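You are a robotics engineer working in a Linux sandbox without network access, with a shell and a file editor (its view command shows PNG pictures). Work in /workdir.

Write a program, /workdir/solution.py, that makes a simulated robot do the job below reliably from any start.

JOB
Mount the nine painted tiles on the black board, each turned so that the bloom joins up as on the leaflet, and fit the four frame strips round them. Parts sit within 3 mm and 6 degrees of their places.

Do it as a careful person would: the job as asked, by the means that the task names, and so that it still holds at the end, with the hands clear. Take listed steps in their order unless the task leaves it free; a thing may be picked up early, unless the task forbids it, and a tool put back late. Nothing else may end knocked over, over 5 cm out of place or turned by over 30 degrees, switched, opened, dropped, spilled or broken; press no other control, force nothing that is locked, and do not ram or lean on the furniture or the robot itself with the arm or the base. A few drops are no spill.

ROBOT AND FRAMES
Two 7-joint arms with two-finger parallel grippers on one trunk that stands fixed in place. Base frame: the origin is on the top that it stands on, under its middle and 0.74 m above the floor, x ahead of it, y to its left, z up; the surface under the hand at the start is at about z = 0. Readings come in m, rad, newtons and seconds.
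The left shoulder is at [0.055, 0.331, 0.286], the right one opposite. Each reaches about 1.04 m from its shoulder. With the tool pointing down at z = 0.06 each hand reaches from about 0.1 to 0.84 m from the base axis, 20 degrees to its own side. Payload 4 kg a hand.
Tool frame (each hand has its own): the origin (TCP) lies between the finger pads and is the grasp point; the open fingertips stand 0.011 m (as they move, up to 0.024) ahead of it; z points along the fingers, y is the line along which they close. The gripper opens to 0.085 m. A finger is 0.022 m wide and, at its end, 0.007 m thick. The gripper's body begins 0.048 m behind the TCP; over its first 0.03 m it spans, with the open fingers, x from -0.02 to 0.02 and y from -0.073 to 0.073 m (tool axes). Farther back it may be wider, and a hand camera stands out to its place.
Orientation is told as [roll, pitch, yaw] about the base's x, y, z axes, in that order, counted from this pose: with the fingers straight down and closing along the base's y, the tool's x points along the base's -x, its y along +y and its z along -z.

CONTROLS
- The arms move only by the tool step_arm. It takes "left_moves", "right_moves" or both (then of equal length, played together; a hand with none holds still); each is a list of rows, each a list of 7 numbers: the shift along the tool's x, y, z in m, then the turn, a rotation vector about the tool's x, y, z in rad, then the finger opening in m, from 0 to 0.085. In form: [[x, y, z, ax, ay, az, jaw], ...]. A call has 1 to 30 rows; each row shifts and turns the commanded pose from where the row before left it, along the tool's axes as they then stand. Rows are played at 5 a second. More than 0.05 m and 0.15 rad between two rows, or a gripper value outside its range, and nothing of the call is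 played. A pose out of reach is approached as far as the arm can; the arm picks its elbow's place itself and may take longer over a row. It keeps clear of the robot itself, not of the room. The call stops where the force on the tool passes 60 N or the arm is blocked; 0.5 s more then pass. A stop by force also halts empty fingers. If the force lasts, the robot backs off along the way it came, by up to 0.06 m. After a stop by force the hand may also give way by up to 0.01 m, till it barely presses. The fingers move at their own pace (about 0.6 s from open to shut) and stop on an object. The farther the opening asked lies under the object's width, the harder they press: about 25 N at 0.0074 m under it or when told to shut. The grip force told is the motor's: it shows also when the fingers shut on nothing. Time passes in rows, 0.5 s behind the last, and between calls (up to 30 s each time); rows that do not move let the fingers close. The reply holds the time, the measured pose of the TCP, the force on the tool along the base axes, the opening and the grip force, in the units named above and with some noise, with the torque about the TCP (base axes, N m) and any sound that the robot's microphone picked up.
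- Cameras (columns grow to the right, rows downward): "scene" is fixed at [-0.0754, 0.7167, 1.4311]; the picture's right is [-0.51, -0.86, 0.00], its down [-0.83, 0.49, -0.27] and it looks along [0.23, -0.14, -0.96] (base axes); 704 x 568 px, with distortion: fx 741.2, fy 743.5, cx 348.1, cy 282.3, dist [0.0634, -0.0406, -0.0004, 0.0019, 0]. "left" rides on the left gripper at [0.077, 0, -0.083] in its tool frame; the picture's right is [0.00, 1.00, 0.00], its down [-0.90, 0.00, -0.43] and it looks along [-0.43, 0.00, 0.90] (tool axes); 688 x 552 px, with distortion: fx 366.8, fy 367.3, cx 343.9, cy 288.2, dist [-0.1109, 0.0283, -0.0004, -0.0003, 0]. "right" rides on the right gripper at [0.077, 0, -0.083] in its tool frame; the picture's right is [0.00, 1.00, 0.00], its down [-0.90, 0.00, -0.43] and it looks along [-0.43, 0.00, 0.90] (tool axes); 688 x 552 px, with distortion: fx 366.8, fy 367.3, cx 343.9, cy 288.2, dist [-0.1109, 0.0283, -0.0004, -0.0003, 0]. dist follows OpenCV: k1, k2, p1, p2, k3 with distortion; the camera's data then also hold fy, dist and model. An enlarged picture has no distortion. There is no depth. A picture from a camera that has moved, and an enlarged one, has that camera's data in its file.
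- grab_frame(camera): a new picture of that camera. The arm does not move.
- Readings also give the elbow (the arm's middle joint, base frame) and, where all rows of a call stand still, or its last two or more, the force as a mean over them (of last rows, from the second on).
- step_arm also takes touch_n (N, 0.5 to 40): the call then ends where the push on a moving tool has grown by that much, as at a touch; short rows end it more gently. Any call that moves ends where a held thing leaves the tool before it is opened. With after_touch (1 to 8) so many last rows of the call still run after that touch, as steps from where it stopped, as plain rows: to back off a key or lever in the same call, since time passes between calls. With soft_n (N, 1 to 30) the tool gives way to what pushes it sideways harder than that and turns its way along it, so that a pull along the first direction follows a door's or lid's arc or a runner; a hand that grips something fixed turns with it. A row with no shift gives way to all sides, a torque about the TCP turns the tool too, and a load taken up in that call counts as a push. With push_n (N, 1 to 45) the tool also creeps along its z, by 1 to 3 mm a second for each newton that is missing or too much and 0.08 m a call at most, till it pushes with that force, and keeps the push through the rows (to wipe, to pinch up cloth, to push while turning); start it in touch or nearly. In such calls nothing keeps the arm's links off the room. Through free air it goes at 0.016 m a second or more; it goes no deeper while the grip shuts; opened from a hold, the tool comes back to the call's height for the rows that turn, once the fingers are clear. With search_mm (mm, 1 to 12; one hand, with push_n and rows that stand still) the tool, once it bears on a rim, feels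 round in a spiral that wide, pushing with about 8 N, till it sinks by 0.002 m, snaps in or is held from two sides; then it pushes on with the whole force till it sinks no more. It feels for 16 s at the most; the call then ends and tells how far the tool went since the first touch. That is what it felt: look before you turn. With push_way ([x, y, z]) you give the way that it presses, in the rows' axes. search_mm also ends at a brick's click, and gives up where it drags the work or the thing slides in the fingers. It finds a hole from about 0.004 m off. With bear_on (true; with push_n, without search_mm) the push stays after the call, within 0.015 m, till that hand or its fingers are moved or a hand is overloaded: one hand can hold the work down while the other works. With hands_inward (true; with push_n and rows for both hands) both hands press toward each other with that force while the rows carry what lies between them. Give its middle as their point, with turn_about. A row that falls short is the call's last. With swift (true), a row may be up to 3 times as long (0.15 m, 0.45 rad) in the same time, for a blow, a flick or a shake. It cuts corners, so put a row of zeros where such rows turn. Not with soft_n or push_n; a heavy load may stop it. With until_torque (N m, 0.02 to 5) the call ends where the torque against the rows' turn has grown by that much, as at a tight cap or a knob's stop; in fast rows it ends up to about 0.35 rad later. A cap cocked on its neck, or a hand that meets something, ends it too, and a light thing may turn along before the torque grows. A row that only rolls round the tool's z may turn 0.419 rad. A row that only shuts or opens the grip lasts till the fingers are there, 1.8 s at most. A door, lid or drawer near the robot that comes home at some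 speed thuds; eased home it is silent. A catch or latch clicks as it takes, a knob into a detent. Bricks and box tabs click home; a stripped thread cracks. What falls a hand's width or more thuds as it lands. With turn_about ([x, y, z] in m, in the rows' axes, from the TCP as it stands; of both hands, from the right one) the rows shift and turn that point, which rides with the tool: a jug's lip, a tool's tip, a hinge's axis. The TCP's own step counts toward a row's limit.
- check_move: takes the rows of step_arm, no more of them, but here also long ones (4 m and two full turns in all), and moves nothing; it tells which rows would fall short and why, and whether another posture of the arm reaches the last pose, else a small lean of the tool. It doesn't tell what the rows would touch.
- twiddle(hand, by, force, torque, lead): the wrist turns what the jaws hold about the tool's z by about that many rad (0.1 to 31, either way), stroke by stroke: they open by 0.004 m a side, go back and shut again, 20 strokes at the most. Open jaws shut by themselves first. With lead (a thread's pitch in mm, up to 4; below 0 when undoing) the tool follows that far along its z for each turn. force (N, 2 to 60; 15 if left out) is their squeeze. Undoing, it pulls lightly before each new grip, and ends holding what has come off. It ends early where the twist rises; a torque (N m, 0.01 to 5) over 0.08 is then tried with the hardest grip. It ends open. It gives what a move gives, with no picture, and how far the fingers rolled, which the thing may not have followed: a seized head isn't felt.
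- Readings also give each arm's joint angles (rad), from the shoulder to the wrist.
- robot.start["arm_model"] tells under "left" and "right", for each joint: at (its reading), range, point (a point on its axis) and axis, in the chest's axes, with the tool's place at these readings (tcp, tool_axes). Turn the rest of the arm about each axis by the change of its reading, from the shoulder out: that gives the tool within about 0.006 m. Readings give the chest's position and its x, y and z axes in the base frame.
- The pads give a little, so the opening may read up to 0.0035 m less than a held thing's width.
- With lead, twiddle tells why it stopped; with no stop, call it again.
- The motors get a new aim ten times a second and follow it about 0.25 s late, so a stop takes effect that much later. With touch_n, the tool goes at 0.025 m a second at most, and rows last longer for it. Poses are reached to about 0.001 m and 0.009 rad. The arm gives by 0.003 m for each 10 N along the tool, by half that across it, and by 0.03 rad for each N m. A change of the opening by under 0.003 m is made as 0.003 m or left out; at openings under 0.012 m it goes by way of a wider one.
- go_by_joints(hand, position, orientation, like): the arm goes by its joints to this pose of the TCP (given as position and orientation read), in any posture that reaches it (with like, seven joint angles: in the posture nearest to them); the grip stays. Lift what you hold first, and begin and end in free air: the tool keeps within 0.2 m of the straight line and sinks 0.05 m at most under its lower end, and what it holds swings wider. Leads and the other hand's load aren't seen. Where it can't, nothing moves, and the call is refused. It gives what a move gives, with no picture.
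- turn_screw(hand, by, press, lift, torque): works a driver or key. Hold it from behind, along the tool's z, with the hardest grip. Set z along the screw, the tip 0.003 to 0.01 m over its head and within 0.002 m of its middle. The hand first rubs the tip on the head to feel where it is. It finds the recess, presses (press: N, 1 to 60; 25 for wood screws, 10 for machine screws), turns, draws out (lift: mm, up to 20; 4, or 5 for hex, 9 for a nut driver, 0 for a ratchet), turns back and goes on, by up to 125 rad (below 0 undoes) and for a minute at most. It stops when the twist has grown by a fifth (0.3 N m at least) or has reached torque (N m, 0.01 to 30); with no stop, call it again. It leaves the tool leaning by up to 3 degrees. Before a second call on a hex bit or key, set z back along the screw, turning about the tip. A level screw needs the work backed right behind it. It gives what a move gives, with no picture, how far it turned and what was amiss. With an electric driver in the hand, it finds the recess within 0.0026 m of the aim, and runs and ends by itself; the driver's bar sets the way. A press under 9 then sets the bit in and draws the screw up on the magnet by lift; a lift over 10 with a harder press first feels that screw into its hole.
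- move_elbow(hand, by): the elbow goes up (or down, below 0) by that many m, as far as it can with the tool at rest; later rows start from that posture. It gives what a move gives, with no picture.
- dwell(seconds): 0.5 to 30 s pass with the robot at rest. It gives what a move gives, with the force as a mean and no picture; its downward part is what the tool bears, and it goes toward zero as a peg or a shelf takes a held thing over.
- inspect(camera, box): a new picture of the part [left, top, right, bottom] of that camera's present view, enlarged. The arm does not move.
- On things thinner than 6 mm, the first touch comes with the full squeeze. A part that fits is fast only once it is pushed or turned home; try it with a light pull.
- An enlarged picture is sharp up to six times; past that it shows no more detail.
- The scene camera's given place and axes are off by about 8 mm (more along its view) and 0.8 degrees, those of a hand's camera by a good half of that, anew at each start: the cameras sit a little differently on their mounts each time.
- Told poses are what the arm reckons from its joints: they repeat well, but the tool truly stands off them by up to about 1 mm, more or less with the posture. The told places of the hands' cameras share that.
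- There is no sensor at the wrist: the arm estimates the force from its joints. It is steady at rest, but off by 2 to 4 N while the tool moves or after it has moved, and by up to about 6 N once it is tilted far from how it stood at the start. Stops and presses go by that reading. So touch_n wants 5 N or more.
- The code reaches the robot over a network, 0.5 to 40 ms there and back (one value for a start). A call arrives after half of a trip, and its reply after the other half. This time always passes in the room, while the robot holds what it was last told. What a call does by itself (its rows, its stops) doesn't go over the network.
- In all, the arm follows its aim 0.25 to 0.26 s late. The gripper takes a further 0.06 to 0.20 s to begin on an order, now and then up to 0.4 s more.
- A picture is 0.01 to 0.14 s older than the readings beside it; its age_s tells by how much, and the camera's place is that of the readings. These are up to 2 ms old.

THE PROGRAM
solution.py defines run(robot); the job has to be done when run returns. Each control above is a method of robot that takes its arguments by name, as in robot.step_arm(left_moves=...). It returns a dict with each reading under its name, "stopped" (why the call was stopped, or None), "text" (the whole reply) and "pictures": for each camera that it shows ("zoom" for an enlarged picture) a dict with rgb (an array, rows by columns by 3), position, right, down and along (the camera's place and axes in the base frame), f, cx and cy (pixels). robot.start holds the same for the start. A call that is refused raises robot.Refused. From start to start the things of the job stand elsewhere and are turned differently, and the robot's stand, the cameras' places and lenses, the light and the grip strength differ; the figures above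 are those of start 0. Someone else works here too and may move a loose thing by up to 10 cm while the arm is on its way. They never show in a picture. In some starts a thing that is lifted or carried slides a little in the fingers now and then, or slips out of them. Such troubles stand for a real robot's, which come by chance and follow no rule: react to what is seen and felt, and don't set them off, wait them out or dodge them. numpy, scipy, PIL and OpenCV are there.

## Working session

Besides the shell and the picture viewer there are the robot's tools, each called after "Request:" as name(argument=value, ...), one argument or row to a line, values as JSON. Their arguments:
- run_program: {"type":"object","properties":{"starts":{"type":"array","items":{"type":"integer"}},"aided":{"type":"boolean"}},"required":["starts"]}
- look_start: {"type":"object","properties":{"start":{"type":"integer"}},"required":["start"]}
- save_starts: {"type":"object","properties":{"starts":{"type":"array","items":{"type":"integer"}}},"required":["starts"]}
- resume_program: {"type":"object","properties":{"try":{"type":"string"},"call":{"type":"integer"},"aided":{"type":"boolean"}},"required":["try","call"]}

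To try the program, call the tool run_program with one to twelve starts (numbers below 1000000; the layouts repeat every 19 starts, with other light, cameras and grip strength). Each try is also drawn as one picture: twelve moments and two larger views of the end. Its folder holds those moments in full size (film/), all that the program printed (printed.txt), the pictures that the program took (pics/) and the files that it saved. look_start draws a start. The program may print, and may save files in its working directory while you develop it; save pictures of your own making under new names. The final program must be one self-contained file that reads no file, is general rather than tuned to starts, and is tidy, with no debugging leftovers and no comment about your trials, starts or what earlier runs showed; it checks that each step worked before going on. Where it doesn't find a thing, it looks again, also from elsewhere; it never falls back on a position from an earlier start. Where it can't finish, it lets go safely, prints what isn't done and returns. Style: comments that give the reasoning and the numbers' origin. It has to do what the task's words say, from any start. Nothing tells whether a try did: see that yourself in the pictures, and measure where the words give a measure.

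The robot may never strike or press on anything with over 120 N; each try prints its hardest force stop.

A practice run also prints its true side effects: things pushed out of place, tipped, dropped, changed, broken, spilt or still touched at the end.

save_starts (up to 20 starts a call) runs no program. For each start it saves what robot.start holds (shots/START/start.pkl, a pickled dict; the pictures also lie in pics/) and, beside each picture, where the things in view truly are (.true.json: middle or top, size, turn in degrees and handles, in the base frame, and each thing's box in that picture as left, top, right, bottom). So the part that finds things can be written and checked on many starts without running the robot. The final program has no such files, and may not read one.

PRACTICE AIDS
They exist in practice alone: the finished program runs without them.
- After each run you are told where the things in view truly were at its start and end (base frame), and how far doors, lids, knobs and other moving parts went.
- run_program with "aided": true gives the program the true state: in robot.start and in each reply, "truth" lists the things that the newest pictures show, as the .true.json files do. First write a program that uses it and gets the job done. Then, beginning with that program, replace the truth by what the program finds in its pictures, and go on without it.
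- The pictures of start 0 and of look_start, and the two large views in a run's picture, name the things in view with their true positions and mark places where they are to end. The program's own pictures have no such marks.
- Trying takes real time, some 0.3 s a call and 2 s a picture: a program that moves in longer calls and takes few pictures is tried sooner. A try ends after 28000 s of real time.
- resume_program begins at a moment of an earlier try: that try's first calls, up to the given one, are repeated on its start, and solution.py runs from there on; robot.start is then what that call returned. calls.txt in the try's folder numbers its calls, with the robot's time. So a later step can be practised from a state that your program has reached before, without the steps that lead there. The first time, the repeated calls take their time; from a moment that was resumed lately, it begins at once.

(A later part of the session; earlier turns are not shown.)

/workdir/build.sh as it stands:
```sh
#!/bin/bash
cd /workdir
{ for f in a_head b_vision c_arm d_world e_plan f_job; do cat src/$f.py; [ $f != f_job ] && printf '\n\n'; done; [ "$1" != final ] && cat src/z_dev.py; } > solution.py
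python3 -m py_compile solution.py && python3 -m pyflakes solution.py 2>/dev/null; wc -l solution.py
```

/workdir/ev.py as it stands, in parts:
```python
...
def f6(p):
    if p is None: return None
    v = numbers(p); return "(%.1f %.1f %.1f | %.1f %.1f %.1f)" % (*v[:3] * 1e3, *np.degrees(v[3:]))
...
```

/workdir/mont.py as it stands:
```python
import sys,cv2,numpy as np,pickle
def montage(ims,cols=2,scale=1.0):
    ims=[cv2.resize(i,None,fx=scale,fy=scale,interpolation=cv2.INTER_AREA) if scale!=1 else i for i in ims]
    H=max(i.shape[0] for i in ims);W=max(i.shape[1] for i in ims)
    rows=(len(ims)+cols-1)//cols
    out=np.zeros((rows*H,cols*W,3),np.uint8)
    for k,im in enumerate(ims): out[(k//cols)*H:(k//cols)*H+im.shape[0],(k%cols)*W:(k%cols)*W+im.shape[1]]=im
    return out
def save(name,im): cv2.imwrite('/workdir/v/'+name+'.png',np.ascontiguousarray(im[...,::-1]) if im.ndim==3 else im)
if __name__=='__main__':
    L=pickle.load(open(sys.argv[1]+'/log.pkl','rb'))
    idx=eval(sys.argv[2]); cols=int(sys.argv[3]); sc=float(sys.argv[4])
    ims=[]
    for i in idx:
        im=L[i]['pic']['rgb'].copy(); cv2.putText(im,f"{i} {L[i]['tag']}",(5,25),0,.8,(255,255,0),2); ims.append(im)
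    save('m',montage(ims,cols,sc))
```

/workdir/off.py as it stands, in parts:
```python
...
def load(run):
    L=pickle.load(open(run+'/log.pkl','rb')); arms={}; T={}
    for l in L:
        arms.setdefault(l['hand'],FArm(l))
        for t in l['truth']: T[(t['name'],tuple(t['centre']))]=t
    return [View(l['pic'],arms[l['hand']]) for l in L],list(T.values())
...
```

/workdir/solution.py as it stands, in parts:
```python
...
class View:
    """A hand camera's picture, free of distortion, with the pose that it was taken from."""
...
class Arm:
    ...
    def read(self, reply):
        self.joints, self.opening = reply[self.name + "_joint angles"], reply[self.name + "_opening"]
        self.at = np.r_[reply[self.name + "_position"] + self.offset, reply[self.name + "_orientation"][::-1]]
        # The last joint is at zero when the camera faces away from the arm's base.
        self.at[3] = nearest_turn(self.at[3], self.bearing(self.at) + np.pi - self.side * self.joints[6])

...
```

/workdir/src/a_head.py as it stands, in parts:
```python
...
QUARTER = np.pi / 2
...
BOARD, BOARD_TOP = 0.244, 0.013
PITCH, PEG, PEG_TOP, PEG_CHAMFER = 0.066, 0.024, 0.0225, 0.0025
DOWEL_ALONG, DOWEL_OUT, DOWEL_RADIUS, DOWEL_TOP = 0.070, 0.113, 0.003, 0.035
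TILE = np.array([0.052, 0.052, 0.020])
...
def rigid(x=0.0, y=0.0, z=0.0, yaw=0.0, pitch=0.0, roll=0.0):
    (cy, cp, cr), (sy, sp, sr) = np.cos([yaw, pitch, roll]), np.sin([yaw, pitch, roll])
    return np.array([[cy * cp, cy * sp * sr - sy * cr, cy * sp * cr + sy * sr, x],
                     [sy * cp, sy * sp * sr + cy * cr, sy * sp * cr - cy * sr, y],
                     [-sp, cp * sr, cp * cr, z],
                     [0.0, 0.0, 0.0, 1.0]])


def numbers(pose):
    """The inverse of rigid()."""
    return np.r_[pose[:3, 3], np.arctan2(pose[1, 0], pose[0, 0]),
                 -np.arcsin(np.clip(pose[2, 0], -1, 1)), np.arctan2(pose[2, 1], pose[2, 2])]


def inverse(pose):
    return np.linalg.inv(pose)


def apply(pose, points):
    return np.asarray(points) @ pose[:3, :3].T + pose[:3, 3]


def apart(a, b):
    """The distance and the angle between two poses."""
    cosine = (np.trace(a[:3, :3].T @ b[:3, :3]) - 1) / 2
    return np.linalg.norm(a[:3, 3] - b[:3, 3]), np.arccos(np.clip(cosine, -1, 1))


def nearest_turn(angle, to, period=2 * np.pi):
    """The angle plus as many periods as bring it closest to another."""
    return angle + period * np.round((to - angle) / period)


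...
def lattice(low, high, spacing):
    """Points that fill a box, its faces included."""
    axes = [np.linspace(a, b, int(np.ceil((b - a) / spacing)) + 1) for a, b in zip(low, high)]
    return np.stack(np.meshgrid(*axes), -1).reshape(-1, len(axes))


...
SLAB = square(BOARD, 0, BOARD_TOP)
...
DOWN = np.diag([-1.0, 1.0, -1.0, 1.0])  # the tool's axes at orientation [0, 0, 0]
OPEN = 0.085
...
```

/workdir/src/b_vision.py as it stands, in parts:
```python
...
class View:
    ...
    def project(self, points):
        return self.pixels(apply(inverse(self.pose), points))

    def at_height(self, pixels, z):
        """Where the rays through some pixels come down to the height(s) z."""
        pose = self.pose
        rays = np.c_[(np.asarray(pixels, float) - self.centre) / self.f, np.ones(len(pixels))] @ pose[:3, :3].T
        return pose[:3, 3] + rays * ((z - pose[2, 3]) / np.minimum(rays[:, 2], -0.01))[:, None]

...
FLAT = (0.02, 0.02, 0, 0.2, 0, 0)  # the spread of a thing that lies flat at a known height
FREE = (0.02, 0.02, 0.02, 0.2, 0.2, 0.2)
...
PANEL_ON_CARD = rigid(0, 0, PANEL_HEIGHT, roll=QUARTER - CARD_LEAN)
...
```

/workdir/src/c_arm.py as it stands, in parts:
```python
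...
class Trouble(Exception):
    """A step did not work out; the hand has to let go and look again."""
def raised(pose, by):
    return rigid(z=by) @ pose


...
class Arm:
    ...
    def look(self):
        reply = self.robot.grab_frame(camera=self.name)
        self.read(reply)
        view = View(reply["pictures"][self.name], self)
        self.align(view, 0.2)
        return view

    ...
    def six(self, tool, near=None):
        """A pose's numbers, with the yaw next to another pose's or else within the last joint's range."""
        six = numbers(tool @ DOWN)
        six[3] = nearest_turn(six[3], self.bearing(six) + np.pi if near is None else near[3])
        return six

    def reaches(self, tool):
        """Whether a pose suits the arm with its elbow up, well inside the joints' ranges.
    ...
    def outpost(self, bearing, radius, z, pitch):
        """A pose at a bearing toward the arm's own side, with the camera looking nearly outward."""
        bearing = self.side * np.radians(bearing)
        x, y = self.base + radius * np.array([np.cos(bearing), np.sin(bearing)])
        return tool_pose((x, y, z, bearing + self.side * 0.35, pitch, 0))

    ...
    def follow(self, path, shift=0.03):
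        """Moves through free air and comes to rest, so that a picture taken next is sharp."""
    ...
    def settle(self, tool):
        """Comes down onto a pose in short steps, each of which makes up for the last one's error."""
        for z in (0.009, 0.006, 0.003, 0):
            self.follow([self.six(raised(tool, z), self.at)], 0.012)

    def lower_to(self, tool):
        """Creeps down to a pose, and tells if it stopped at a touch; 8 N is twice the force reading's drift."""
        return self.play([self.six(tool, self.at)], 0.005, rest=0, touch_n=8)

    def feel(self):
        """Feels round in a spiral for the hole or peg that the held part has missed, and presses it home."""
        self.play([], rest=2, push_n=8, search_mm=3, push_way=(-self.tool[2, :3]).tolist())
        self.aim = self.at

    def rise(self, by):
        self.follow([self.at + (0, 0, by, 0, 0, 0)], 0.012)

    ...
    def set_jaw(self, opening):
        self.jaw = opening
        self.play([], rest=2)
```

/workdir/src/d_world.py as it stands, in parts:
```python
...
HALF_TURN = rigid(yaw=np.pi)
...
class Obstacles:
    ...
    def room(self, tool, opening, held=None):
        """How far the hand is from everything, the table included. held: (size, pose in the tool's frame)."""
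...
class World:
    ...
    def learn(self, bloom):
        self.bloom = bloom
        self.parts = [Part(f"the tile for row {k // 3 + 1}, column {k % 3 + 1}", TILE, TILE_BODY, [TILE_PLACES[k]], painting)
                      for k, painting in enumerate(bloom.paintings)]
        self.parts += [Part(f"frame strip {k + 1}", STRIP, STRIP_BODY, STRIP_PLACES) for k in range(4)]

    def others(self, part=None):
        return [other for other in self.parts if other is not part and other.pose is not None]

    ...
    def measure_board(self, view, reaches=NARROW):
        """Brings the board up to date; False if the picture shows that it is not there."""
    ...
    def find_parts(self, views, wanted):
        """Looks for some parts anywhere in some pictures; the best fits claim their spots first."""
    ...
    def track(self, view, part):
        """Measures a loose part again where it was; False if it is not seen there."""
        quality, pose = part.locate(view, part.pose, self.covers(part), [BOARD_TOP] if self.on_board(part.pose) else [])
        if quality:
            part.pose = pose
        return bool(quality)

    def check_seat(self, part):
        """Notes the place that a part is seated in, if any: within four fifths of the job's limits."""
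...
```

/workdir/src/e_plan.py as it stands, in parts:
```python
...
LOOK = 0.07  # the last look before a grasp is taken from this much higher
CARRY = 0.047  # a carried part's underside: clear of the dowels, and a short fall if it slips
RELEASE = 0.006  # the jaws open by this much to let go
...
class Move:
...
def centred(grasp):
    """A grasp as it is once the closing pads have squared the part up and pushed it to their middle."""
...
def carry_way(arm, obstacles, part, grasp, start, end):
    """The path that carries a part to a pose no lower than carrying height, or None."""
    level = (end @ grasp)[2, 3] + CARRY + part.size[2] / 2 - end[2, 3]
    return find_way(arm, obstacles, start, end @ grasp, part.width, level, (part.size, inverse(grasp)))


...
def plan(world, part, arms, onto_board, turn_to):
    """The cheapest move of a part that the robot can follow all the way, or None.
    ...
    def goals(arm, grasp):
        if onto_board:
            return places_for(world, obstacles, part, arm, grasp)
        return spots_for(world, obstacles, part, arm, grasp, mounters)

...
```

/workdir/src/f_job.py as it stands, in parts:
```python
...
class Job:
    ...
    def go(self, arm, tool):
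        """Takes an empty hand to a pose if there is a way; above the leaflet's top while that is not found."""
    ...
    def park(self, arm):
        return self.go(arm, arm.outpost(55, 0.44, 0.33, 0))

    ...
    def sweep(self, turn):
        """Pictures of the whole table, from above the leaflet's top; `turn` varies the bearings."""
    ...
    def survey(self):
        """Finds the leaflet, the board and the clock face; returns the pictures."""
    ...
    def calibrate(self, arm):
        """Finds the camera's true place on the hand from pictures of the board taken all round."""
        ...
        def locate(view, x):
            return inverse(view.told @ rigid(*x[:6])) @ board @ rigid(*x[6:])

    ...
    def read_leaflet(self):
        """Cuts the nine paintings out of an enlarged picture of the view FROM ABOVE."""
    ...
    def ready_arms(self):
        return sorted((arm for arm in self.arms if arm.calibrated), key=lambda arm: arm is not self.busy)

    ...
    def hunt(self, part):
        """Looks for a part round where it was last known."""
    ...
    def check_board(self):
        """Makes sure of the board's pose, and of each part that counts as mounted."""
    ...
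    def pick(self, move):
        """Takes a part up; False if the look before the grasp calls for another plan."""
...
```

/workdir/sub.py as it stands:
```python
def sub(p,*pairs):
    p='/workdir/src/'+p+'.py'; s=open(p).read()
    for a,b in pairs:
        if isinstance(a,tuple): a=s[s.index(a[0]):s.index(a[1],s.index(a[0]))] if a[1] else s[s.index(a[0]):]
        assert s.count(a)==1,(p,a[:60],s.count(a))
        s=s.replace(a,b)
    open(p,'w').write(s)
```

Request:
run_program(
  starts=[7],
  aided=true,
)

```text
start 7: the program ran to its end; ended at 11 s after 7 calls; force stops 0; side effects: none; picture: runs/014_start7/film.png
truly, at the start (base frame, m): black mounting board middle [0.362, -0.074, 0.018], turned -84.0 degrees; blue bloom tile middle [0.375, 0.403, 0.01], turned 108.0 degrees; purple bloom tile middle [0.572, 0.36, 0.01], turned 144.0 degrees; pink bloom tile middle [0.348, 0.26, 0.01], turned -35.0 degrees; teal bloom tile middle [0.547, 0.231, 0.01], turned 6.0 degrees; white bloom tile middle [0.089, 0.232, 0.01], turned -145.0 degrees; red bloom tile middle [0.439, 0.13, 0.01], turned 167.0 degrees; green bloom tile middle [0.281, 0.366, 0.01], turned 133.0 degrees; yellow bloom tile middle [0.364, 0.124, 0.01], turned -89.0 degrees; orange bloom tile middle [0.158, 0.09, 0.01], turned 0.0 degrees; oak frame strip middle [0.358, -0.235, 0.011], turned 0.0 degrees; oak frame strip middle [0.328, -0.29, 0.011], turned 0.0 degrees; oak frame strip middle [0.358, -0.339, 0.011], turned -1.0 degrees; oak frame strip middle [0.225, -0.418, 0.011], turned -179.0 degrees; leaflet middle [0.663, -0.066, 0.133], turned -90.0 degrees; painted clock face middle [0.358, -0.585, 0.048], turned -90.0 degrees
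truly, at the end (base frame, m): black mounting board middle [0.362, -0.074, 0.018], turned -84.0 degrees; blue bloom tile middle [0.375, 0.403, 0.01], turned 108.0 degrees; purple bloom tile middle [0.572, 0.36, 0.01], turned 144.0 degrees; pink bloom tile middle [0.348, 0.26, 0.01], turned -35.0 degrees; teal bloom tile middle [0.547, 0.231, 0.01], turned 6.0 degrees; white bloom tile middle [0.089, 0.232, 0.01], turned -145.0 degrees; red bloom tile middle [0.439, 0.13, 0.01], turned 167.0 degrees; green bloom tile middle [0.281, 0.366, 0.01], turned 133.0 degrees; yellow bloom tile middle [0.364, 0.124, 0.01], turned -89.0 degrees; orange bloom tile middle [0.158, 0.09, 0.01], turned 0.0 degrees; oak frame strip middle [0.358, -0.235, 0.011], turned 0.0 degrees; oak frame strip middle [0.328, -0.29, 0.011], turned 0.0 degrees; oak frame strip middle [0.358, -0.339, 0.011], turned -1.0 degrees; oak frame strip middle [0.225, -0.418, 0.011], turned -179.0 degrees; painted clock face middle [0.358, -0.585, 0.048], turned -90.0 degrees; face rest middle [0.358, -0.585, 0.023], turned -90.0 degrees
 "solution.py", line 1125, in survey
    views += self.sweep(turn)
             ~~~~~~~~~~^^^^^^
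  File "solution.py", line 1116, in sweep
    views.append(arm.look())
                 ~~~~~~~~^^
  File "solution.py", line 1423, in g
    try: r = f(*a, **k)
             ~^^^^^^^^^
  File "solution.py", line 589, in look
    self.read(reply)
    ~~~~~~~~~^^^^^^^
  File "solution.py", line 572, in read
    self.joints, self.opening = reply[self.name + "_joint angles"], reply[self.name + "_opening"]
                                ~~~~~^^^^^^^^^^^^^^^^^^^^^^^^^^^^^
KeyError: 'right_joint angles'
```

```bash
cd /workdir && grep -v "found\|track\|inhand" runs/014*/dev.txt | cut -c1-330
```

```text
[7 p1 4s] Traceback (most recent call last):
  File "solution.py", line 1456, in run
    try: _run(Spy(robot))
         ~~~~^^^^^^^^^^^^
  File "solution.py", line 1378, in run
    job.work()
    ~~~~~~~~^^
  File "solution.py", line 1347, in work
    views = self.survey()
  File "solution.py", line 1423, in g
    try: r = f(*a, **k)
             ~^^^^^^^^^
  File "solution.py", line 1125, in survey
    views += self.sweep(turn)
             ~~~~~~~~~~^^^^^^
  File "solution.py", line 1116, in sweep
    views.append(arm.look())
                 ~~~~~~~~^^
  File "solution.py", line 1423, in g
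    try: r = f(*a, **k)
             ~^^^^^^^^^
  File "solution.py", line 589, in look
    self.read(reply)
    ~~~~~~~~~^^^^^^^
  File "solution.py", line 572, in read
    self.joints, self.opening = reply[self.name + "_joint angles"], reply[self.name + "_opening"]
                                ~~~~~^^^^^^^^^^^^^^^^^^^^^^^^^^^^^
KeyError: 'right_joint angles'

[7 p1 4s] END {'t_check_move': 0, 't_step_arm': 3, 't_grab_frame': 1}
```

```bash
cd /workdir && python3 - <<'EOF'
from sub import sub
sub('c_arm',('''        reply = self.robot.grab_frame(camera=self.name)
        self.read(reply)
        view = View(reply["pictures"][self.name], self)
''','''        view = View(self.robot.grab_frame(camera=self.name)["pictures"][self.name], self)
'''),('''        self.offset += change
        self.at[:3] += change
''','''        self.offset, self.at = self.offset + change, self.at + np.r_[change, 0, 0, 0]
'''))
EOF
./build.sh && cat exp2.py >> solution.py
```

```text
1456 solution.py
```

Request:
run_program(
  starts=[7],
  aided=true,
)

```text
start 7: the program ran to its end; ended at 400 s after 298 calls; force stops 0; side effects: none; picture: runs/015_start7/film.png
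truly, at the start (base frame, m): black mounting board middle [0.362, -0.074, 0.018], turned -84.0 degrees; blue bloom tile middle [0.375, 0.403, 0.01], turned 108.0 degrees; purple bloom tile middle [0.572, 0.36, 0.01], turned 144.0 degrees; pink bloom tile middle [0.348, 0.26, 0.01], turned -35.0 degrees; teal bloom tile middle [0.547, 0.231, 0.01], turned 6.0 degrees; white bloom tile middle [0.089, 0.232, 0.01], turned -145.0 degrees; red bloom tile middle [0.439, 0.13, 0.01], turned 167.0 degrees; green bloom tile middle [0.281, 0.366, 0.01], turned 133.0 degrees; yellow bloom tile middle [0.364, 0.124, 0.01], turned -89.0 degrees; orange bloom tile middle [0.158, 0.09, 0.01], turned 0.0 degrees; oak frame strip middle [0.358, -0.235, 0.011], turned 0.0 degrees; oak frame strip middle [0.328, -0.29, 0.011], turned 0.0 degrees; oak frame strip middle [0.358, -0.339, 0.011], turned -1.0 degrees; oak frame strip middle [0.225, -0.418, 0.011], turned -179.0 degrees; leaflet middle [0.663, -0.066, 0.133], turned -90.0 degrees; painted clock face middle [0.358, -0.585, 0.048], turned -90.0 degrees
truly, at the end (base frame, m): black mounting board middle [0.362, -0.075, 0.018], turned -84.0 degrees; blue bloom tile middle [0.375, 0.403, 0.01], turned 108.0 degrees; purple bloom tile middle [0.572, 0.36, 0.01], turned 144.0 degrees; pink bloom tile middle [0.348, 0.26, 0.01], turned -35.0 degrees; teal bloom tile middle [0.547, 0.231, 0.01], turned 6.0 degrees; white bloom tile middle [0.361, -0.075, 0.023], turned -83.0 degrees; red bloom tile middle [0.439, 0.13, 0.01], turned 167.0 degrees; green bloom tile middle [0.281, 0.366, 0.01], turned 133.0 degrees; yellow bloom tile middle [0.364, 0.124, 0.01], turned -89.0 degrees; orange bloom tile middle [0.158, 0.09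, 0.01], turned 0.0 degrees; oak frame strip middle [0.358, -0.235, 0.011], turned 0.0 degrees; oak frame strip middle [0.328, -0.29, 0.011], turned 0.0 degrees; oak frame strip middle [0.358, -0.339, 0.011], turned -1.0 degrees; oak frame strip middle [0.25, -0.087, 0.024], turned 96.0 degrees; painted clock face middle [0.358, -0.585, 0.048], turned -90.0 degrees; face rest middle [0.358, -0.585, 0.023], turned -90.0 degrees
Stopped: done
Not done: the tile for row 1, column 1 is not mounted.
Not done: the tile for row 1, column 2 is not mounted.
Not done: the tile for row 1, column 3 is not mounted.
Not done: the tile for row 2, column 1 is not mounted.
Not done: the tile for row 2, column 3 is not mounted.
Not done: the tile for row 3, column 1 is not mounted.
Not done: the tile for row 3, column 2 is not mounted.
Not done: the tile for row 3, column 3 is not mounted.
Not done: frame strip 2 is not mounted.
Not done: frame strip 3 is not mounted.
Not done: frame strip 4 is not mounted.
```

```bash
cd /workdir && grep -v "found\|track\|inhand" runs/015*/dev.txt | cut -c1-330
```

```text
[48 p14 28s] survey 14 board (362.8 -78.2 0.0 | -83.8 0.0 0.0) panel (597.7 -168.8 60.0 | -89.7 -0.0 60.0) disc (354.6 -584.3 0.3 | 0.0 -0.0 0.0)
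[66 p20 39s] calib left True (-1.4 -0.6 -6.4 | -0.1 -0.3 0.5) board (362.7 -74.9 -0.2 | -83.8 -0.0 0.0) true(362 -74 18 | -84 t0) [1254, 1080, 810]/[1307, 1239, 895]
[87 p26 54s] calib right True (2.9 3.1 2.7 | -0.1 -0.0 0.0) board (364.4 -74.9 -0.7 | -83.7 -0.0 0.0) true(362 -74 18 | -84 t0) [1280, 1127, 864]/[1340, 1293, 931]
[95 p28 61s] leaflet (598.2 -168.4 62.6 | -89.7 -0.1 60.0) [94]/[94]
[99 p28 105s] PLAN white True right (0.0 5.1 20.5 | -90.0 -14.3 0.0) 0.070 0 (364.4 -74.9 22.3 | -83.7 -0.0 0.0) lift [0. 0.]
[107 p29 111s]   lower 0.2 0.1 0.2|-1 1 -3 > -0.3 -0.1 -0.4|-1 2 -4 
[112 p31 116s]   board True (363.9 -75.0 -0.7 | -83.7 -0.0 0.0) true(362 -74 18 | -84 t0) [65, 201, 15]/[66, 317, 27]
[112 p31 116s] OFFSET 0 0
[118 p31 119s]   lower 0.2 0.0 -0.3|1 -2 4 > -0.0 0.0 0.1|1 -2 4 
[121 p32 121s]   board True (363.8 -74.9 -0.7 | -83.6 -0.0 0.0) true(362 -74 18 | -84 t0) [64, 215, 24]/[64, 316, 28]
[121 p32 121s] OFFSET 1 0
[127 p32 124s]   lower -0.5 -0.2 -0.1|1 -2 4 > 0.3 0.3 0.3|1 -2 0 
[130 p33 126s]   board True (363.8 -75.2 -0.7 | -83.6 -0.0 0.0) true(362 -74 18 | -84 t0) [64, 209, 19]/[65, 314, 28]
[130 p33 126s] OFFSET -1 0
[136 p33 130s]   lower 0.0 0.5 -0.3|-1 -2 3 > -0.1 -0.4 -0.2|-1 -2 3 
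[139 p34 132s]   board True (363.8 -75.2 -0.7 | -83.6 -0.0 0.0) true(362 -74 18 | -84 t0) [64, 199, 18]/[65, 314, 28]
[139 p34 132s] OFFSET 0 1
[145 p34 135s]   lower 0.2 0.3 0.0|0 -2 3 > -0.4 0.1 -0.1|0 -2 5 
[148 p35 137s]   board True (363.8 -75.2 -0.7 | -83.6 -0.0 0.0) true(362 -74 18 | -84 t0) [65, 205, 18]/[65, 316, 27]
[148 p35 137s] OFFSET 0 -1
[154 p35 140s]   lower -0.2 -0.2 -0.2|0 -2 3 > 0.8 -0.3 0.3|0 -2 3 
[157 p36 142s]   board True (363.9 -75.4 -0.7 | -83.6 -0.0 0.0) true(362 -74 18 | -84 t0) [63, 202, 16]/[63, 319, 26]
[157 p36 142s] OFFSET 2 0
[163 p36 145s]   lower 0.3 -0.2 0.6|0 -2 3 > 0.0 1.5 0.2|2 -2 -5 
[166 p37 147s]   board True (364.0 -75.3 -0.7 | -83.6 -0.0 0.0) true(362 -74 18 | -84 t0) [65, 206, 15]/[66, 314, 30]
[166 p37 147s] OFFSET 0 -2
[172 p37 150s]   lower -0.1 0.2 0.0|2 -2 0 > 1.4 0.0 -0.2|0 2 0 
[175 p38 152s]   board True (363.2 -75.4 -0.7 | -83.6 -0.0 0.0) true(362 -74 18 | -84 t0) [65, 187, 21]/[65, 311, 31]
[175 p38 152s] OFFSET -2 2
[181 p38 155s]   lower 0.3 0.1 0.1|1 -2 0 > -0.8 -1.0 0.4|-1 -2 4 
[184 p39 156s]   board True (363.4 -75.5 -0.7 | -83.6 -0.0 0.0) true(362 -74 18 | -84 t0) [66, 203, 19]/[66, 320, 27]
[184 p39 156s] OFFSET 0 0
[190 p39 159s]   lower -0.1 0.2 -0.1|1 -1 0 > -0.3 0.3 0.2|1 -1 0 
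[194 p40 161s]   board True (363.4 -75.3 -0.7 | -83.6 -0.0 0.0) true(362 -74 18 | -84 t0) [129, 217, 132]/[141, 312, 151]
[194 p40 162s]   SEAT white True ['(-0.6 0.3 0.7 | 0.3 -0.0 0.0)']
[195 p40 162s] PLAN strip1 True right (-6.1 0.0 25.1 | 180.0 14.3 0.0) 0.036 2 (251.1 -87.9 23.3 | 96.4 -0.0 0.0) lift [0. 0.]
[203 p41 167s]   lower -0.1 -0.2 0.1|-3 3 2 > 0.1 0.2 -0.4|-2 3 2 
[209 p43 176s]   board True (363.5 -74.7 -0.7 | -83.6 -0.0 0.0) true(362 -74 18 | -84 t0) [96, 162, 88]/[107, 208, 109]
[209 p43 176s] OFFSET 0 0
[215 p43 179s]   lower 0.3 0.3 -0.5|-2 1 -3 > -0.2 0.3 0.1|-2 1 -3 
[218 p44 181s]   board True (363.6 -74.8 -0.7 | -83.6 -0.0 0.0) true(362 -74 18 | -84 t0) [97, 160, 77]/[108, 208, 109]
[218 p44 181s] OFFSET 1 0
[224 p44 185s]   lower 0.1 -0.2 -0.1|-3 -1 -2 > 0.0 0.1 0.3|-3 -1 -2 
[227 p45 187s]   board True (363.4 -74.8 -0.7 | -83.6 -0.0 0.0) true(362 -74 18 | -84 t0) [99, 165, 74]/[110, 207, 111]
[227 p45 187s] OFFSET -1 0
[233 p45 190s]   lower 0.3 -0.4 -0.0|-2 -1 -1 > 0.1 1.1 -0.0|-2 0 -3 
[236 p46 193s]   board True (363.5 -75.3 -0.7 | -83.4 -0.0 0.0) true(362 -75 18 | -84 t0) [97, 163, 80]/[109, 207, 111]
[236 p46 193s] OFFSET 0 1
[242 p46 196s]   lower 0.2 0.6 -0.2|-6 0 -4 > 0.1 -0.0 -0.7|-4 0 -4 
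[245 p47 198s]   board True (363.8 -75.3 -0.7 | -83.3 -0.0 0.0) true(362 -75 18 | -84 t0) [98, 157, 72]/[109, 206, 108]
[245 p47 198s] OFFSET 0 -1
[251 p47 202s]   lower -0.4 -0.6 -0.2|1 -1 -5 > -0.5 0.2 18.8|1 -1 -5 touch
[252 p47 204s]   stopped: stopped in row 2 (right hand): it sank and bears again, or is held from two [[-1.6, 0.0, 0.4]]
[252 p47 204s]   FEEL stopped in row 2 (right hand): it sank and bears again, or is held from two sides; the commanded pose is now the measured one
[252 p47 204s]   after -0.2 0.3 -0.8|-1 9 -5 3.5 [-1.6, 0.0, 0.4] ["right joints allow a turn about the tool's z of: [6.283, -3.491]", 'the right tool went since the first touch: [-0.0003, -0.0001, -0.0203]', 'stopped in row 2 (right hand): it sank and bears again, or is held from two sides; the commanded pose is now the measure
[255 p48 206s]   board True (363.6 -75.3 -0.7 | -83.3 -0.0 0.0) true(362 -75 18 | -84 t0) [99, 154, 74]/[111, 205, 112]
[255 p48 206s] OFFSET 2 0
[261 p48 210s]   lower -0.3 -0.3 -0.3|-1 -3 1 > 0.1 -0.3 0.2|-2 -2 -2 
[264 p49 213s]   board True (363.3 -74.8 -0.7 | -83.4 -0.0 0.0) true(362 -75 18 | -84 t0) [98, 151, 72]/[111, 200, 116]
[264 p49 213s] OFFSET 0 -2
[270 p49 215s]   lower -0.3 -0.3 -0.2|1 -3 0 > -0.1 0.8 19.6|1 -3 0 touch
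[271 p49 219s]   stopped: stopped in row 2 (right hand): it sank and bears again, or is held from two [[-0.7, 1.1, 1.6]]
[271 p49 219s]   FEEL stopped in row 2 (right hand): it sank and bears again, or is held from two sides; the commanded pose is now the measured one
[271 p49 219s]   after 0.1 1.4 -0.5|0 -6 -4 5.5 [-0.7, 1.1, 1.6] ["right joints allow a turn about the tool's z of: [6.283, -3.491]", 'the right tool went since the first touch: [-0.002, 0.0003, -0.022]', 'stopped in row 2 (right hand): it sank and bears again, or is held from two sides; the commanded pose is now the measured on
[274 p50 221s]   board True (363.5 -74.9 -0.7 | -83.5 -0.0 0.0) true(362 -75 18 | -84 t0) [99, 150, 76]/[111, 198, 119]
[274 p50 221s] OFFSET -2 2
[280 p50 225s]   lower 0.1 -0.2 -0.1|1 -1 2 > -0.0 0.3 19.4|1 1 -1 touch
[281 p50 229s]   stopped: stopped in row 2 (right hand): it sank and bears again, or is held from two [[-1.8, 0.8, -0.8]]
[281 p50 229s]   FEEL stopped in row 2 (right hand): it sank and bears again, or is held from two sides; the commanded pose is now the measured one
[281 p50 229s]   after 0.0 0.0 -0.5|-1 1 -11 6.2 [-1.8, 0.8, -0.8] ["right joints allow a turn about the tool's z of: [5.585, -3.491]", 'the right tool went since the first touch: [0.0016, 0.002, -0.022]', 'stopped in row 2 (right hand): it sank and bears again, or is held from two sides; the commanded pose is now the measured o
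[284 p51 232s]   board True (363.4 -75.0 -0.7 | -83.4 -0.0 0.0) true(362 -75 18 | -84 t0) [94, 152, 81]/[109, 199, 118]
[284 p51 232s] OFFSET 0 0
[290 p51 235s]   lower 0.3 -0.1 0.2|3 -1 3 > -0.1 0.4 0.0|3 -1 1 
[294 p52 238s]   board True (363.4 -74.8 -0.7 | -83.4 -0.0 0.0) true(362 -75 18 | -84 t0) [69, 176, 78]/[73, 220, 79]
[294 p52 238s]   SEAT strip1 True ['(-0.3 -1.0 0.7 | 0.2 -0.0 0.0)']
[298 p52 240s] END {'t_check_move': 11, 't_step_arm': 146, 't_grab_frame': 35, 't_inspect': 0}
```

```bash
cd /workdir && python3 - <<'EOF'
from sub import sub
sub('d_world',
('''    place: int = None  # which of its places it has been seen seated in
''','''    place: int = None  # which of its places it has been seen seated in
    mishaps: tuple = ()  # the moves that went wrong with it
'''),
(('    def locate(','def blocked'),'''    def locate(self, view, guess, covers=(), levels=()):
        """As measure(), for a part at rest: flat on the table or one of some levels, unless it clearly is not."""
        quality, pose = self.measure(view, guess, FREE, covers)
        doubt = 0.025 * np.linalg.norm(view.pose[:3, 3] - pose[:3, 3])  # size gives distance this well
        z = min(np.r_[0, levels] + self.size[2] / 2, key=lambda z: abs(z - pose[2, 3]))
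        if abs(pose[2, 3] - z) < doubt and pose[2, 2] > np.cos(0.12):
            x, y, _ = view.at_height(view.project(pose[None, :3, 3]), z)[0]
            quality, pose = self.measure(view, rigid(x, y, z, numbers(pose)[3]), FLAT, covers)
        # Only the mitres tell a strip's long side from its short one, and in the frame they are hidden.
        if not self.is_tile and z < BOARD_TOP:
            turned = self.measure(view, pose @ HALF_TURN, FLAT, covers)
            if turned[0] > quality + 2:
                return turned
        return quality, pose


'''))
sub('e_plan',
('''    goal: np.ndarray
''','''    goal: np.ndarray
    hover: np.ndarray  # from the goal to where the part is held for a last look
'''),
(('def early_release','def find_way'),'''def early_release(obstacles, part, tool):
    """How far above its seat a part has to be let go for the fingers to clear its neighbours."""
    heights = np.arange(0.001, part.guide, 0.001)
    return next((z for z in heights if obstacles.room(raised(tool, z), part.width + RELEASE) >= 0.001), part.guide)


def hovers(part):
    """Where to hold a part over its place. A strip leaves its dowels in view, best over the bare table."""
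    up = CARRY - BOARD_TOP
    return [rigid(z=up)] if part.is_tile else [rigid(0, out, up + 0.01) for out in (0.03, -0.03)]


'''),
(('def places_for','def spots_for'),'''def places_for(world, obstacles, part, arm, grasp):
    """(cost, place, goal, hover) for each place on the board that a grasp allows.

    When it is let go, the part has to be about halfway down its guide; it slides down the rest.
    """
    for k in world.free_places(part):
        goal = world.board @ part.places[k]
        if arm.reaches(goal @ grasp) and (early := early_release(obstacles, part, goal @ grasp)) < 0.55 * part.guide:
            for hover in hovers(part):
                tool = goal @ hover @ grasp
                if arm.reaches(tool) and obstacles.room(tool, part.width, (part.size, inverse(grasp))) > 0.006:
                    yield 100 * early + 0.5 * np.linalg.norm(goal[:3, 3] - part.pose[:3, 3]), k, goal, hover
                    break


'''),
('"""(cost, None, goal) for','"""(cost, None, goal, hover) for'),
('here[1]), None, goal\n','here[1]), None, goal, rigid(z=CARRY)\n'),
('''            for extra, place, goal in goals(arm, grasp):
''','''            for extra, place, goal, hover in goals(arm, grasp):
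'''),
('''                waiting.append((cost + extra + 300 * max(0.006 - room, 0) + 0.4 * strain + (arm is not arms[0]),
                                Move(part, arm, grasp, opening, place, goal)))''',
'''                tried = sum(move.arm is arm and apart(move.grasp, grasp)[1] < 0.12 for move in part.mishaps)
                waiting.append((cost + extra + 300 * max(0.006 - room, 0) + 0.4 * strain + (arm is not arms[0]) + tried ** 2,
                                Move(part, arm, grasp, opening, place, goal, hover)))'''),
('path[-1], hover(part, move.goal))','path[-1], move.goal @ move.hover)'))
sub('d_world',('''    def measure(self''','''    @property
    def guide(self):
        """The height of the peg or the dowels that it goes on."""
        return (PEG_TOP if self.is_tile else DOWEL_TOP) - BOARD_TOP

    def measure(self'''))
sub('f_job',
('''        self.busy = None  # the arm that is out over the table
''','''        self.busy = None  # the arm that is out over the table
        self.move = None  # the move that is under way, or that was broken off
        self.turns = [20, -15, 10]  # by how many degrees the bearings differ in further sweeps
'''),
(('    def pick(',None),'''    def pick(self, move):
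        """Takes a part up; False if the look before the grasp calls for another plan."""
        world, arm, part = self.world, move.arm, move.part
        arm.jaw = move.opening
        arm.follow(move.approach, 0.04)
        view, expected = arm.look(), part.pose
        if not world.track(view, part):
            self.hunt(part)
            return False
        for other in world.others(part):
            if other.place is None and apart(other.pose, part.pose)[0] < 0.12:
                world.track(view, other)
        tool, (distance, angle) = part.pose @ move.grasp, apart(part.pose, expected)
        if distance > 0.008 or angle > 0.1 or world.obstacles(part).room(tool, move.opening) < 0.002:
            return False
        arm.settle(raised(tool, 0.022))
        if arm.lower_to(tool):
            raise Trouble(f"a finger touched something beside {part.name}")
        move.grasp = centred(inverse(part.pose) @ arm.tool)
        arm.set_jaw(part.width - 0.012)  # far enough under the width for the full squeeze
        if not arm.holds(part.width):
            arm.set_jaw(move.opening)
            raise Trouble(f"the jaws did not close on {part.name}")
        move.origin, shift = part.pose, arm.aim[:3] - expected[:3, 3]
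        arm.follow([np.r_[pose[:3, 3] + shift, arm.aim[3:]] for pose in move.lift], 0.01)
        return True

    def in_hand(self, move):
        """Takes a picture and measures how the part sits in the fingers now; returns the picture."""
        part, view = move.part, move.arm.look()
        if not move.arm.holds(part.width):
            raise Trouble(f"{part.name} has left the fingers")
        # Between the pads a part can only slide, and turn about the line along which they close.
        across = abs(move.grasp[1, 1]) > 0.5
        spread = (0.01, 0.001, 0.01, 0.01, 0.2, 0.01) if across else (0.001, 0.01, 0.01, 0.01, 0.01, 0.2)
        quality, pose = part.measure(view, view.tool @ inverse(move.grasp), spread)
        grasp = inverse(pose) @ view.tool
        if part.is_tile:  # a painting gives a held tile only to 1 mm and 2 degrees: less is no sign of a slide
            grasp = centred(grasp)
            distance, angle = apart(inverse(grasp), inverse(move.grasp))
            quality *= distance > 0.002 or angle > 0.06
        if quality:
            move.grasp = grasp
        part.pose = view.tool @ inverse(move.grasp)
        return view

    def carry(self, move):
        """Takes the held part to its goal's hover pose, and looks at it there."""
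        arm, obstacles = move.arm, self.world.obstacles(move.part)
        path = carry_way(arm, obstacles, move.part, move.grasp, arm.at, move.goal @ move.hover)
        if not path:
            raise Trouble(f"there is no clear way for {move.part.name}")
        arm.follow(path)
        return self.in_hand(move)

    def seat(self, move):
        """Lowers a part onto its peg or dowels, as far as the fingers may go."""
        world, arm, part = self.world, move.arm, move.part
        for _ in range(3):
            if not world.measure_board(self.carry(move)):
                raise Trouble("the board is not where it was")
            move.goal = world.board @ part.places[move.place]
            seated = move.goal @ move.grasp
            early = early_release(world.obstacles(part), part, seated)
            if early > 0.75 * part.guide:
                raise Trouble(f"the fingers have no room to mount {part.name}")
            arm.follow([arm.six(raised(seated, CARRY - BOARD_TOP), arm.at)], 0.012)
            arm.settle(raised(seated, part.guide + 0.003))
            release = raised(seated, early)
            if arm.lower_to(release) and arm.at[2] > release[2, 3] + 0.002:
                arm.feel()
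                arm.rise(max(release[2, 3] - arm.at[2], 0))
            self.in_hand(move)
            if apply(part.pose, part.body)[:, 2].max() < BOARD_TOP + part.size[2] + early + 0.003:
                return
            arm.rise(part.guide)
        raise Trouble(f"{part.name} would not go down into its place")

    def set_down(self, move):
        """Lowers a part onto a free spot."""
        self.carry(move)
        tool = move.goal @ move.grasp
        move.arm.settle(raised(tool, 0.025))
        move.arm.lower_to(raised(tool, -0.002))

    def let_go(self, arm):
        arm.set_jaw(min(arm.opening + RELEASE, OPEN))
        arm.rise(LOOK)

    def carry_out(self, move):
        """Moves a part, and looks at where it has come to lie."""
        world, arm, part = self.world, move.arm, move.part
        self.move = move
        if self.pick(move):
            self.in_hand(move)
            if move.place is None:
                self.set_down(move)
            else:
                self.seat(move)
            self.let_go(arm)
            arm.set_jaw(OPEN)
            view, part.pose = arm.look(), move.goal
            if move.place is not None:
                world.measure_board(view)
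            if world.track(view, part):
                world.check_seat(part)
            else:
                self.hunt(part)
        self.move = None

    def empty_hand(self):
        """After a move was broken off: puts back what the hand still holds, and lifts the hand clear."""
        move, arm, part = self.move, self.move.arm, self.move.part
        if move.origin is not None and arm.holds(part.width):
            try:
                arm.rise(max(0, CARRY - apply(arm.tool @ inverse(move.grasp), part.body)[:, 2].min()))
                move.goal, move.hover = move.origin, rigid(z=CARRY)
                self.set_down(move)
            except Trouble:
                pass  # it is set down right where it is, below
        if arm.grips and arm.at[2] > TILE[2] + 0.004:
            arm.lower_to(raised(arm.tool, TILE[2] / 2 - arm.at[2]))
        if move.origin is not None:
            part.pose, move.origin = arm.tool @ inverse(move.grasp), None
        if arm.grips:
            self.let_go(arm)
        arm.rise(max(0, 0.12 - arm.at[2]))

    def recover(self):
        """Empties the hand, and looks at what has become of the part and the board."""
        move = self.move
        self.empty_hand()
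        move.part.mishaps, self.move = (*move.part.mishaps, move), None
        if move.part.pose is not None:
            self.hunt(move.part)
        self.check_board()

    def next_move(self):
        """Tiles go before strips, as on the leaflet; a detour over the table is the last choice."""
        loose = self.world.loose()
        loose = [part for part in loose if part.is_tile == loose[0].is_tile and part.pose is not None]
        for onto_board, part in itertools.product((True, False), sorted(loose, key=lambda part: len(part.mishaps))):
            move = plan(self.world, part, self.ready_arms(), onto_board, self.turn_to)
            if move:
                return move
        return None

    def prepare(self):
        world = self.world
        views = self.survey()
        for arm in self.arms[::-1]:
            self.calibrate(arm)
        self.read_leaflet()
        world.find_parts([view for view in views if view.arm.calibrated], world.parts)
        world.map_table()

    def step(self):
        """Does the next thing; False when there is nothing more to do."""
        world = self.world
        if self.move:
            self.recover()
        elif not world.loose():
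            self.check_board()
            return bool(world.loose())
        elif move := self.next_move():
            self.carry_out(move)
        elif self.turns:
            world.find_parts([view for view in self.sweep(self.turns.pop(0)) if view.arm.calibrated], world.loose())
        else:
            return False
        return True

    def finish(self):
        if self.move:
            self.empty_hand()
        for arm in self.arms:
            self.park(arm)


def run(robot):
    job = Job(robot)

    def attempt(action):
        try:
            return action()
        except (Trouble, robot.Refused) as trouble:
            print("Trouble:", trouble)
            return True

    attempt(job.prepare)
    if job.world.table is None:
        print("Not done: nothing is mounted, as the kit was not found.")
    else:
        for _ in range(50):  # the 13 parts take 14 steps if all goes well
            if not attempt(job.step):
                break
    attempt(job.finish)
    for part in job.world.loose():
        print("Not done:", part.name, "is not mounted.")
'''))
sub('d_world',('''    def free_places''','''    def loose(self):
        return [part for part in self.parts if part.place is None]

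    def map_table(self):
        """Lists the spots that are surely on the table: those that lie among the things seen on it."""
        known = np.concatenate([apply(part.pose, part.body) for part in self.others()] + [apply(self.board, SLAB)])[:, :2]
        hull = cv2.convexHull(np.float32(known))
        self.table = [spot for spot in lattice(known.min(0), known.max(0), 0.025)
                      if cv2.pointPolygonTest(hull, spot.tolist(), True) > 0.03]

    def free_places'''))
sub('c_arm',(('    def holds(','    def set_jaw'),'''    @property
    def grips(self):
        """Whether something keeps the jaws from closing as far as they were told."""
        return self.opening > self.jaw + 0.004

    def holds(self, width):
        """Whether that is a part of this width; the pads give by up to 3.5 mm."""
        return self.grips and abs(self.opening - width) < 0.004

'''))
EOF
cat > simplan.py <<'EOF'
from ev import *
import sys
COL = "green yellow orange teal white red blue purple pink".split()
class R:
    def __init__(s,k): s.start=pickle.load(open(f'shots/{k}/start.pkl','rb'))
    def check_move(s,**k): return {'text':''}
def truth(k):
    T={}
    for f in glob.glob(f'shots/{k}/pics/*.true.json'):
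        d=json.load(open(f)); d=d if isinstance(d,list) else d['things']
        for t in d: T[(t['name'],tuple(np.round(t['centre'],2)))]=t
    return list(T.values())
def setup(k):
    j=Job(R(k)); w=j.world; T=truth(k)
    P=lambda t,z: rigid(*t['centre'][:2],z,np.radians(t['yaw']))
    get=lambda n:[t for t in T if n in t['name']]
    class B: paintings=[np.zeros(1)]*9
    w.learn(B); w.board=P(get('mounting board')[0],0)
    L=[t for t in get('leaflet') if np.hypot(*(np.array(t['centre'][:2])-w.board[:2,3]))<0.45]
    w.panel=P(min(L,key=lambda t:np.hypot(*(np.array(t['centre'][:2])-w.board[:2,3]))),0)@rigid(0.102,-0.065)@PANEL_ON_CARD
    w.board=rigid(*w.board[:3,3],nearest_turn(numbers(w.board)[3],numbers(w.panel)[3],QUARTER))
    w.disc=rigid(*get('clock face')[0]['centre'][:2]) if get('clock face') else None
    for c,p in zip(COL,w.parts): p.pose=P(get(c+' bloom')[0],0.01) if get(c+' bloom') else None
    for t,p in zip(get('strip'),w.parts[9:]): p.pose=P(t,0.011)
    w.map_table()
    for a in j.arms: a.calibrated=True; a.at=a.aim=a.six(a.outpost(55,0.44,0.33,0))
    def turn_to(arm):
        if j.busy not in (None,arm): j.busy.at=j.busy.aim=j.busy.six(j.busy.outpost(55,0.44,0.33,0))
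        j.busy=arm
    j.turn_to=turn_to
    return j
if __name__=='__main__':
  for k in map(int,sys.argv[1:]):
    j=setup(k); w=j.world; out=[]; t0=time.time()
    miss=[p for p in w.parts if p.pose is None]; w.parts=[p for p in w.parts if p.pose is not None]; names={id(p):(COL[i] if i<9 else f's{i-8}') for i,p in enumerate(sorted(w.parts+miss,key=lambda p:(not p.is_tile,p.name)))}
    for _ in range(22):
        if not w.loose(): break
        m=j.next_move()
        if not m: out.append('STUCK '+' '.join(names[id(p)]+f6(p.pose) for p in w.loose())[:200]); break
        g=numbers(m.grasp@DOWN)
        out.append(f"{names[id(m.part)]}:{m.arm.name[0].upper()}{np.degrees(g[4]):.0f}"+('' if m.opening>m.part.width+.017 else f'o{(m.opening-m.part.width)*500:.0f}')+('' if abs(m.lift[1]-m.part.pose)[:2,3].max()<1e-6 else 'side')+('' if m.hover[1,3]>=0 else 'in')+('' if m.place is not None else '>TABLE'))
        m.part.pose=m.goal; m.part.place=m.place; m.arm.at=m.arm.aim=m.arm.six(raised(m.goal@m.grasp,LOOK))
    print(k,f'{time.time()-t0:.0f}s miss{len(miss)}',' '.join(out),flush=True)
EOF
./build.sh; (python3 simplan.py 0 1 2 3 4 5 6 7 8 9 > /tmp/a.txt 2>&1 & python3 simplan.py 10 11 12 13 14 15 16 17 18 > /tmp/b.txt 2>&1; wait); cat /tmp/a.txt /tmp/b.txt
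```

```text
1510 solution.py
Traceback (most recent call last):
  File "/workdir/simplan.py", line 34, in <module>
    j=setup(k); w=j.world; out=[]; t0=time.time()
  File "/workdir/simplan.py", line 20, in setup
    w.panel=P(min(L,key=lambda t:np.hypot(*(np.array(t['centre'][:2])-w.board[:2,3]))),0)@rigid(0.102,-0.065)@PANEL_ON_CARD
              ~~~^^^^^^^^^^^^^^^^^^^^^^^^^^^^^^^^^^^^^^^^^^^^^^^^^^^^^^^^^^^^^^^^^^^^^
ValueError: min() iterable argument is empty
10 8s miss0 green:L29 yellow:L-0 orange:R-0 teal:L-0 white:L14 red:L-0 blue:R-0 purple:L-0 pink:L-0 s1:L-0 s2:L-0 s3:L-0 s4:L-0
11 7s miss0 green:L-0 yellow:L-0 orange:L-0 teal:R-0 white:L-0 red:L-0 blue:L-0 purple:R-0 pink:L14 s1:L-0o6 s2:L-0 s3:R-0in s4:R-0
12 60s miss0 yellow:L-0 orange:L-0 teal:L14 white:L-0 red:L-0 blue:R-0 purple:L14 pink:L-0 green:L29>TABLE green:L-0 s1:L-0o6 s2:L-0o6 s3:L-0 s4:R-0
13 8s miss0 green:L-0 yellow:L-0 orange:R-0 teal:R-0 white:L29 red:R-0 blue:L-0 purple:L-0 pink:R-0 s1:R-0 s2:R-0 s3:L-0 s4:R-0
14 9s miss0 green:R-0 yellow:R-0 orange:L-0 teal:L-0 white:L-0 red:R-0 blue:R-0 purple:L-0 pink:R-0 s1:R-0 s2:L-0 s3:R-0 s4:R-0
15 8s miss0 green:R-0 yellow:R-0 orange:R-0 teal:L-0 white:R-0 red:R-0 blue:L-0 purple:L40 pink:L-0 s1:L-0 s2:L-0 s3:R-0side s4:R-0
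Traceback (most recent call last):
  File "/workdir/simplan.py", line 34, in <module>
    j=setup(k); w=j.world; out=[]; t0=time.time()
  File "/workdir/simplan.py", line 20, in setup
    w.panel=P(min(L,key=lambda t:np.hypot(*(np.array(t['centre'][:2])-w.board[:2,3]))),0)@rigid(0.102,-0.065)@PANEL_ON_CARD
              ~~~^^^^^^^^^^^^^^^^^^^^^^^^^^^^^^^^^^^^^^^^^^^^^^^^^^^^^^^^^^^^^^^^^^^^^
ValueError: min() iterable argument is empty
```

```bash
cd /workdir && python3 - <<'EOF'
s=open('simplan.py').read()
s=s.replace("""    w.panel=P(min(L,key=lambda t:np.hypot(*(np.array(t['centre'][:2])-w.board[:2,3]))),0)@rigid(0.102,-0.065)@PANEL_ON_CARD
""","""    if not L: L=[dict(centre=[0.663,w.board[1,3]+0.05],yaw=-90)]; print('(leaflet guessed)',end=' ')
    w.panel=P(min(L,key=lambda t:np.hypot(*(np.array(t['centre'][:2])-w.board[:2,3]))),0)@rigid(0.102,-0.065)@PANEL_ON_CARD
""")
open('simplan.py','w').write(s)
EOF
(python3 simplan.py 0 1 2 3 4 5 6  > /tmp/a.txt 2>&1 & python3 simplan.py 7 8 9 16 17 18 > /tmp/b.txt 2>&1; wait); cat /tmp/a.txt /tmp/b.txt
```

```text
(leaflet guessed) 0 6s miss0 green:L14 yellow:L-0 orange:L-0 teal:L-0 white:L-0 red:L29 blue:L-0 purple:L-0 pink:L-0 s1:L-0 s2:L-0 s3:L-0 s4:L-0in
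1 6s miss0 green:R-0 yellow:R-0 orange:R-0 teal:L-0 white:L-14 red:L-0 blue:L-0 purple:L-0 pink:L-0 s1:L-0 s2:R-0in s3:R-0 s4:R-0
2 6s miss0 green:L-0 yellow:L-0 orange:L-0 teal:L-0 white:R-0 red:R-14 blue:R-0 purple:R-0 pink:R14 s1:R-0 s2:R-0 s3:R-0in s4:R-0
3 8s miss0 green:R-0 yellow:R-0 orange:R-0 teal:R-0 white:R-0 red:R-0 blue:L-0 purple:R-0 pink:L-0 s1:L-0 s2:L-0 s3:L-0 s4:R-0side
4 7s miss0 green:R-0 yellow:L-0 orange:R-0 teal:R-0 white:R-0 red:R-0 blue:R14 purple:L-0 pink:R-0 s1:R-0o6 s2:R-0 s3:R14 s4:R-0
5 9s miss0 green:R14 yellow:R-0 orange:R-0 teal:R-0 white:R-0 red:R-0 blue:R-0 purple:L-0 pink:R14 s1:R-0o6 s2:R-0 s3:R-0in s4:R-0
6 7s miss0 green:R-0 yellow:L-0 orange:R-0 teal:R-0 white:R-0 red:R14 blue:R-0 purple:L-0 pink:R-0 s1:R-0 s2:R-0 s3:R-0 s4:R-0
7 7s miss0 green:R14 yellow:R-0 orange:R-0 teal:L-0 white:R-14 red:R-0 blue:L-0 purple:L-0 pink:L-0 s1:L-0 s2:L-0 s3:R-0 s4:R14
8 7s miss0 green:R-0 yellow:L-0 orange:R-14 teal:L-0 white:L-0 red:L14 blue:R-0 purple:L-0 pink:R-0 s1:R-0 s2:R-0 s3:R-0 s4:R-0
9 11s miss0 green:L-0o6 yellow:L-0 orange:L-0 teal:L14 white:L14 red:L-0 blue:L29 purple:L14 pink:L29 s1:L-0 s2:L-0 s3:R-0 s4:R-0
(leaflet guessed) 16 5s miss0 green:L-0 yellow:L-0 orange:L-0 teal:L14 white:L-0 red:L-0 blue:L-0 purple:L-0 pink:L-0 s1:L-0 s2:L-0 s3:L-0 s4:L-0in
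17 8s miss0 green:R-0 yellow:L-0 orange:L-0 teal:L-0 white:L-0 red:R-0 blue:L29 purple:L-0 pink:L-0 s1:L-0 s2:L-0o4 s3:L-0 s4:R-0
18 8s miss0 green:L-0 yellow:R-0 orange:L-0 teal:L-0 white:L-0 red:L-0 blue:R-0 purple:L-0 pink:L29 s1:L-0 s2:L-0 s3:R-0 s4:R-0
```

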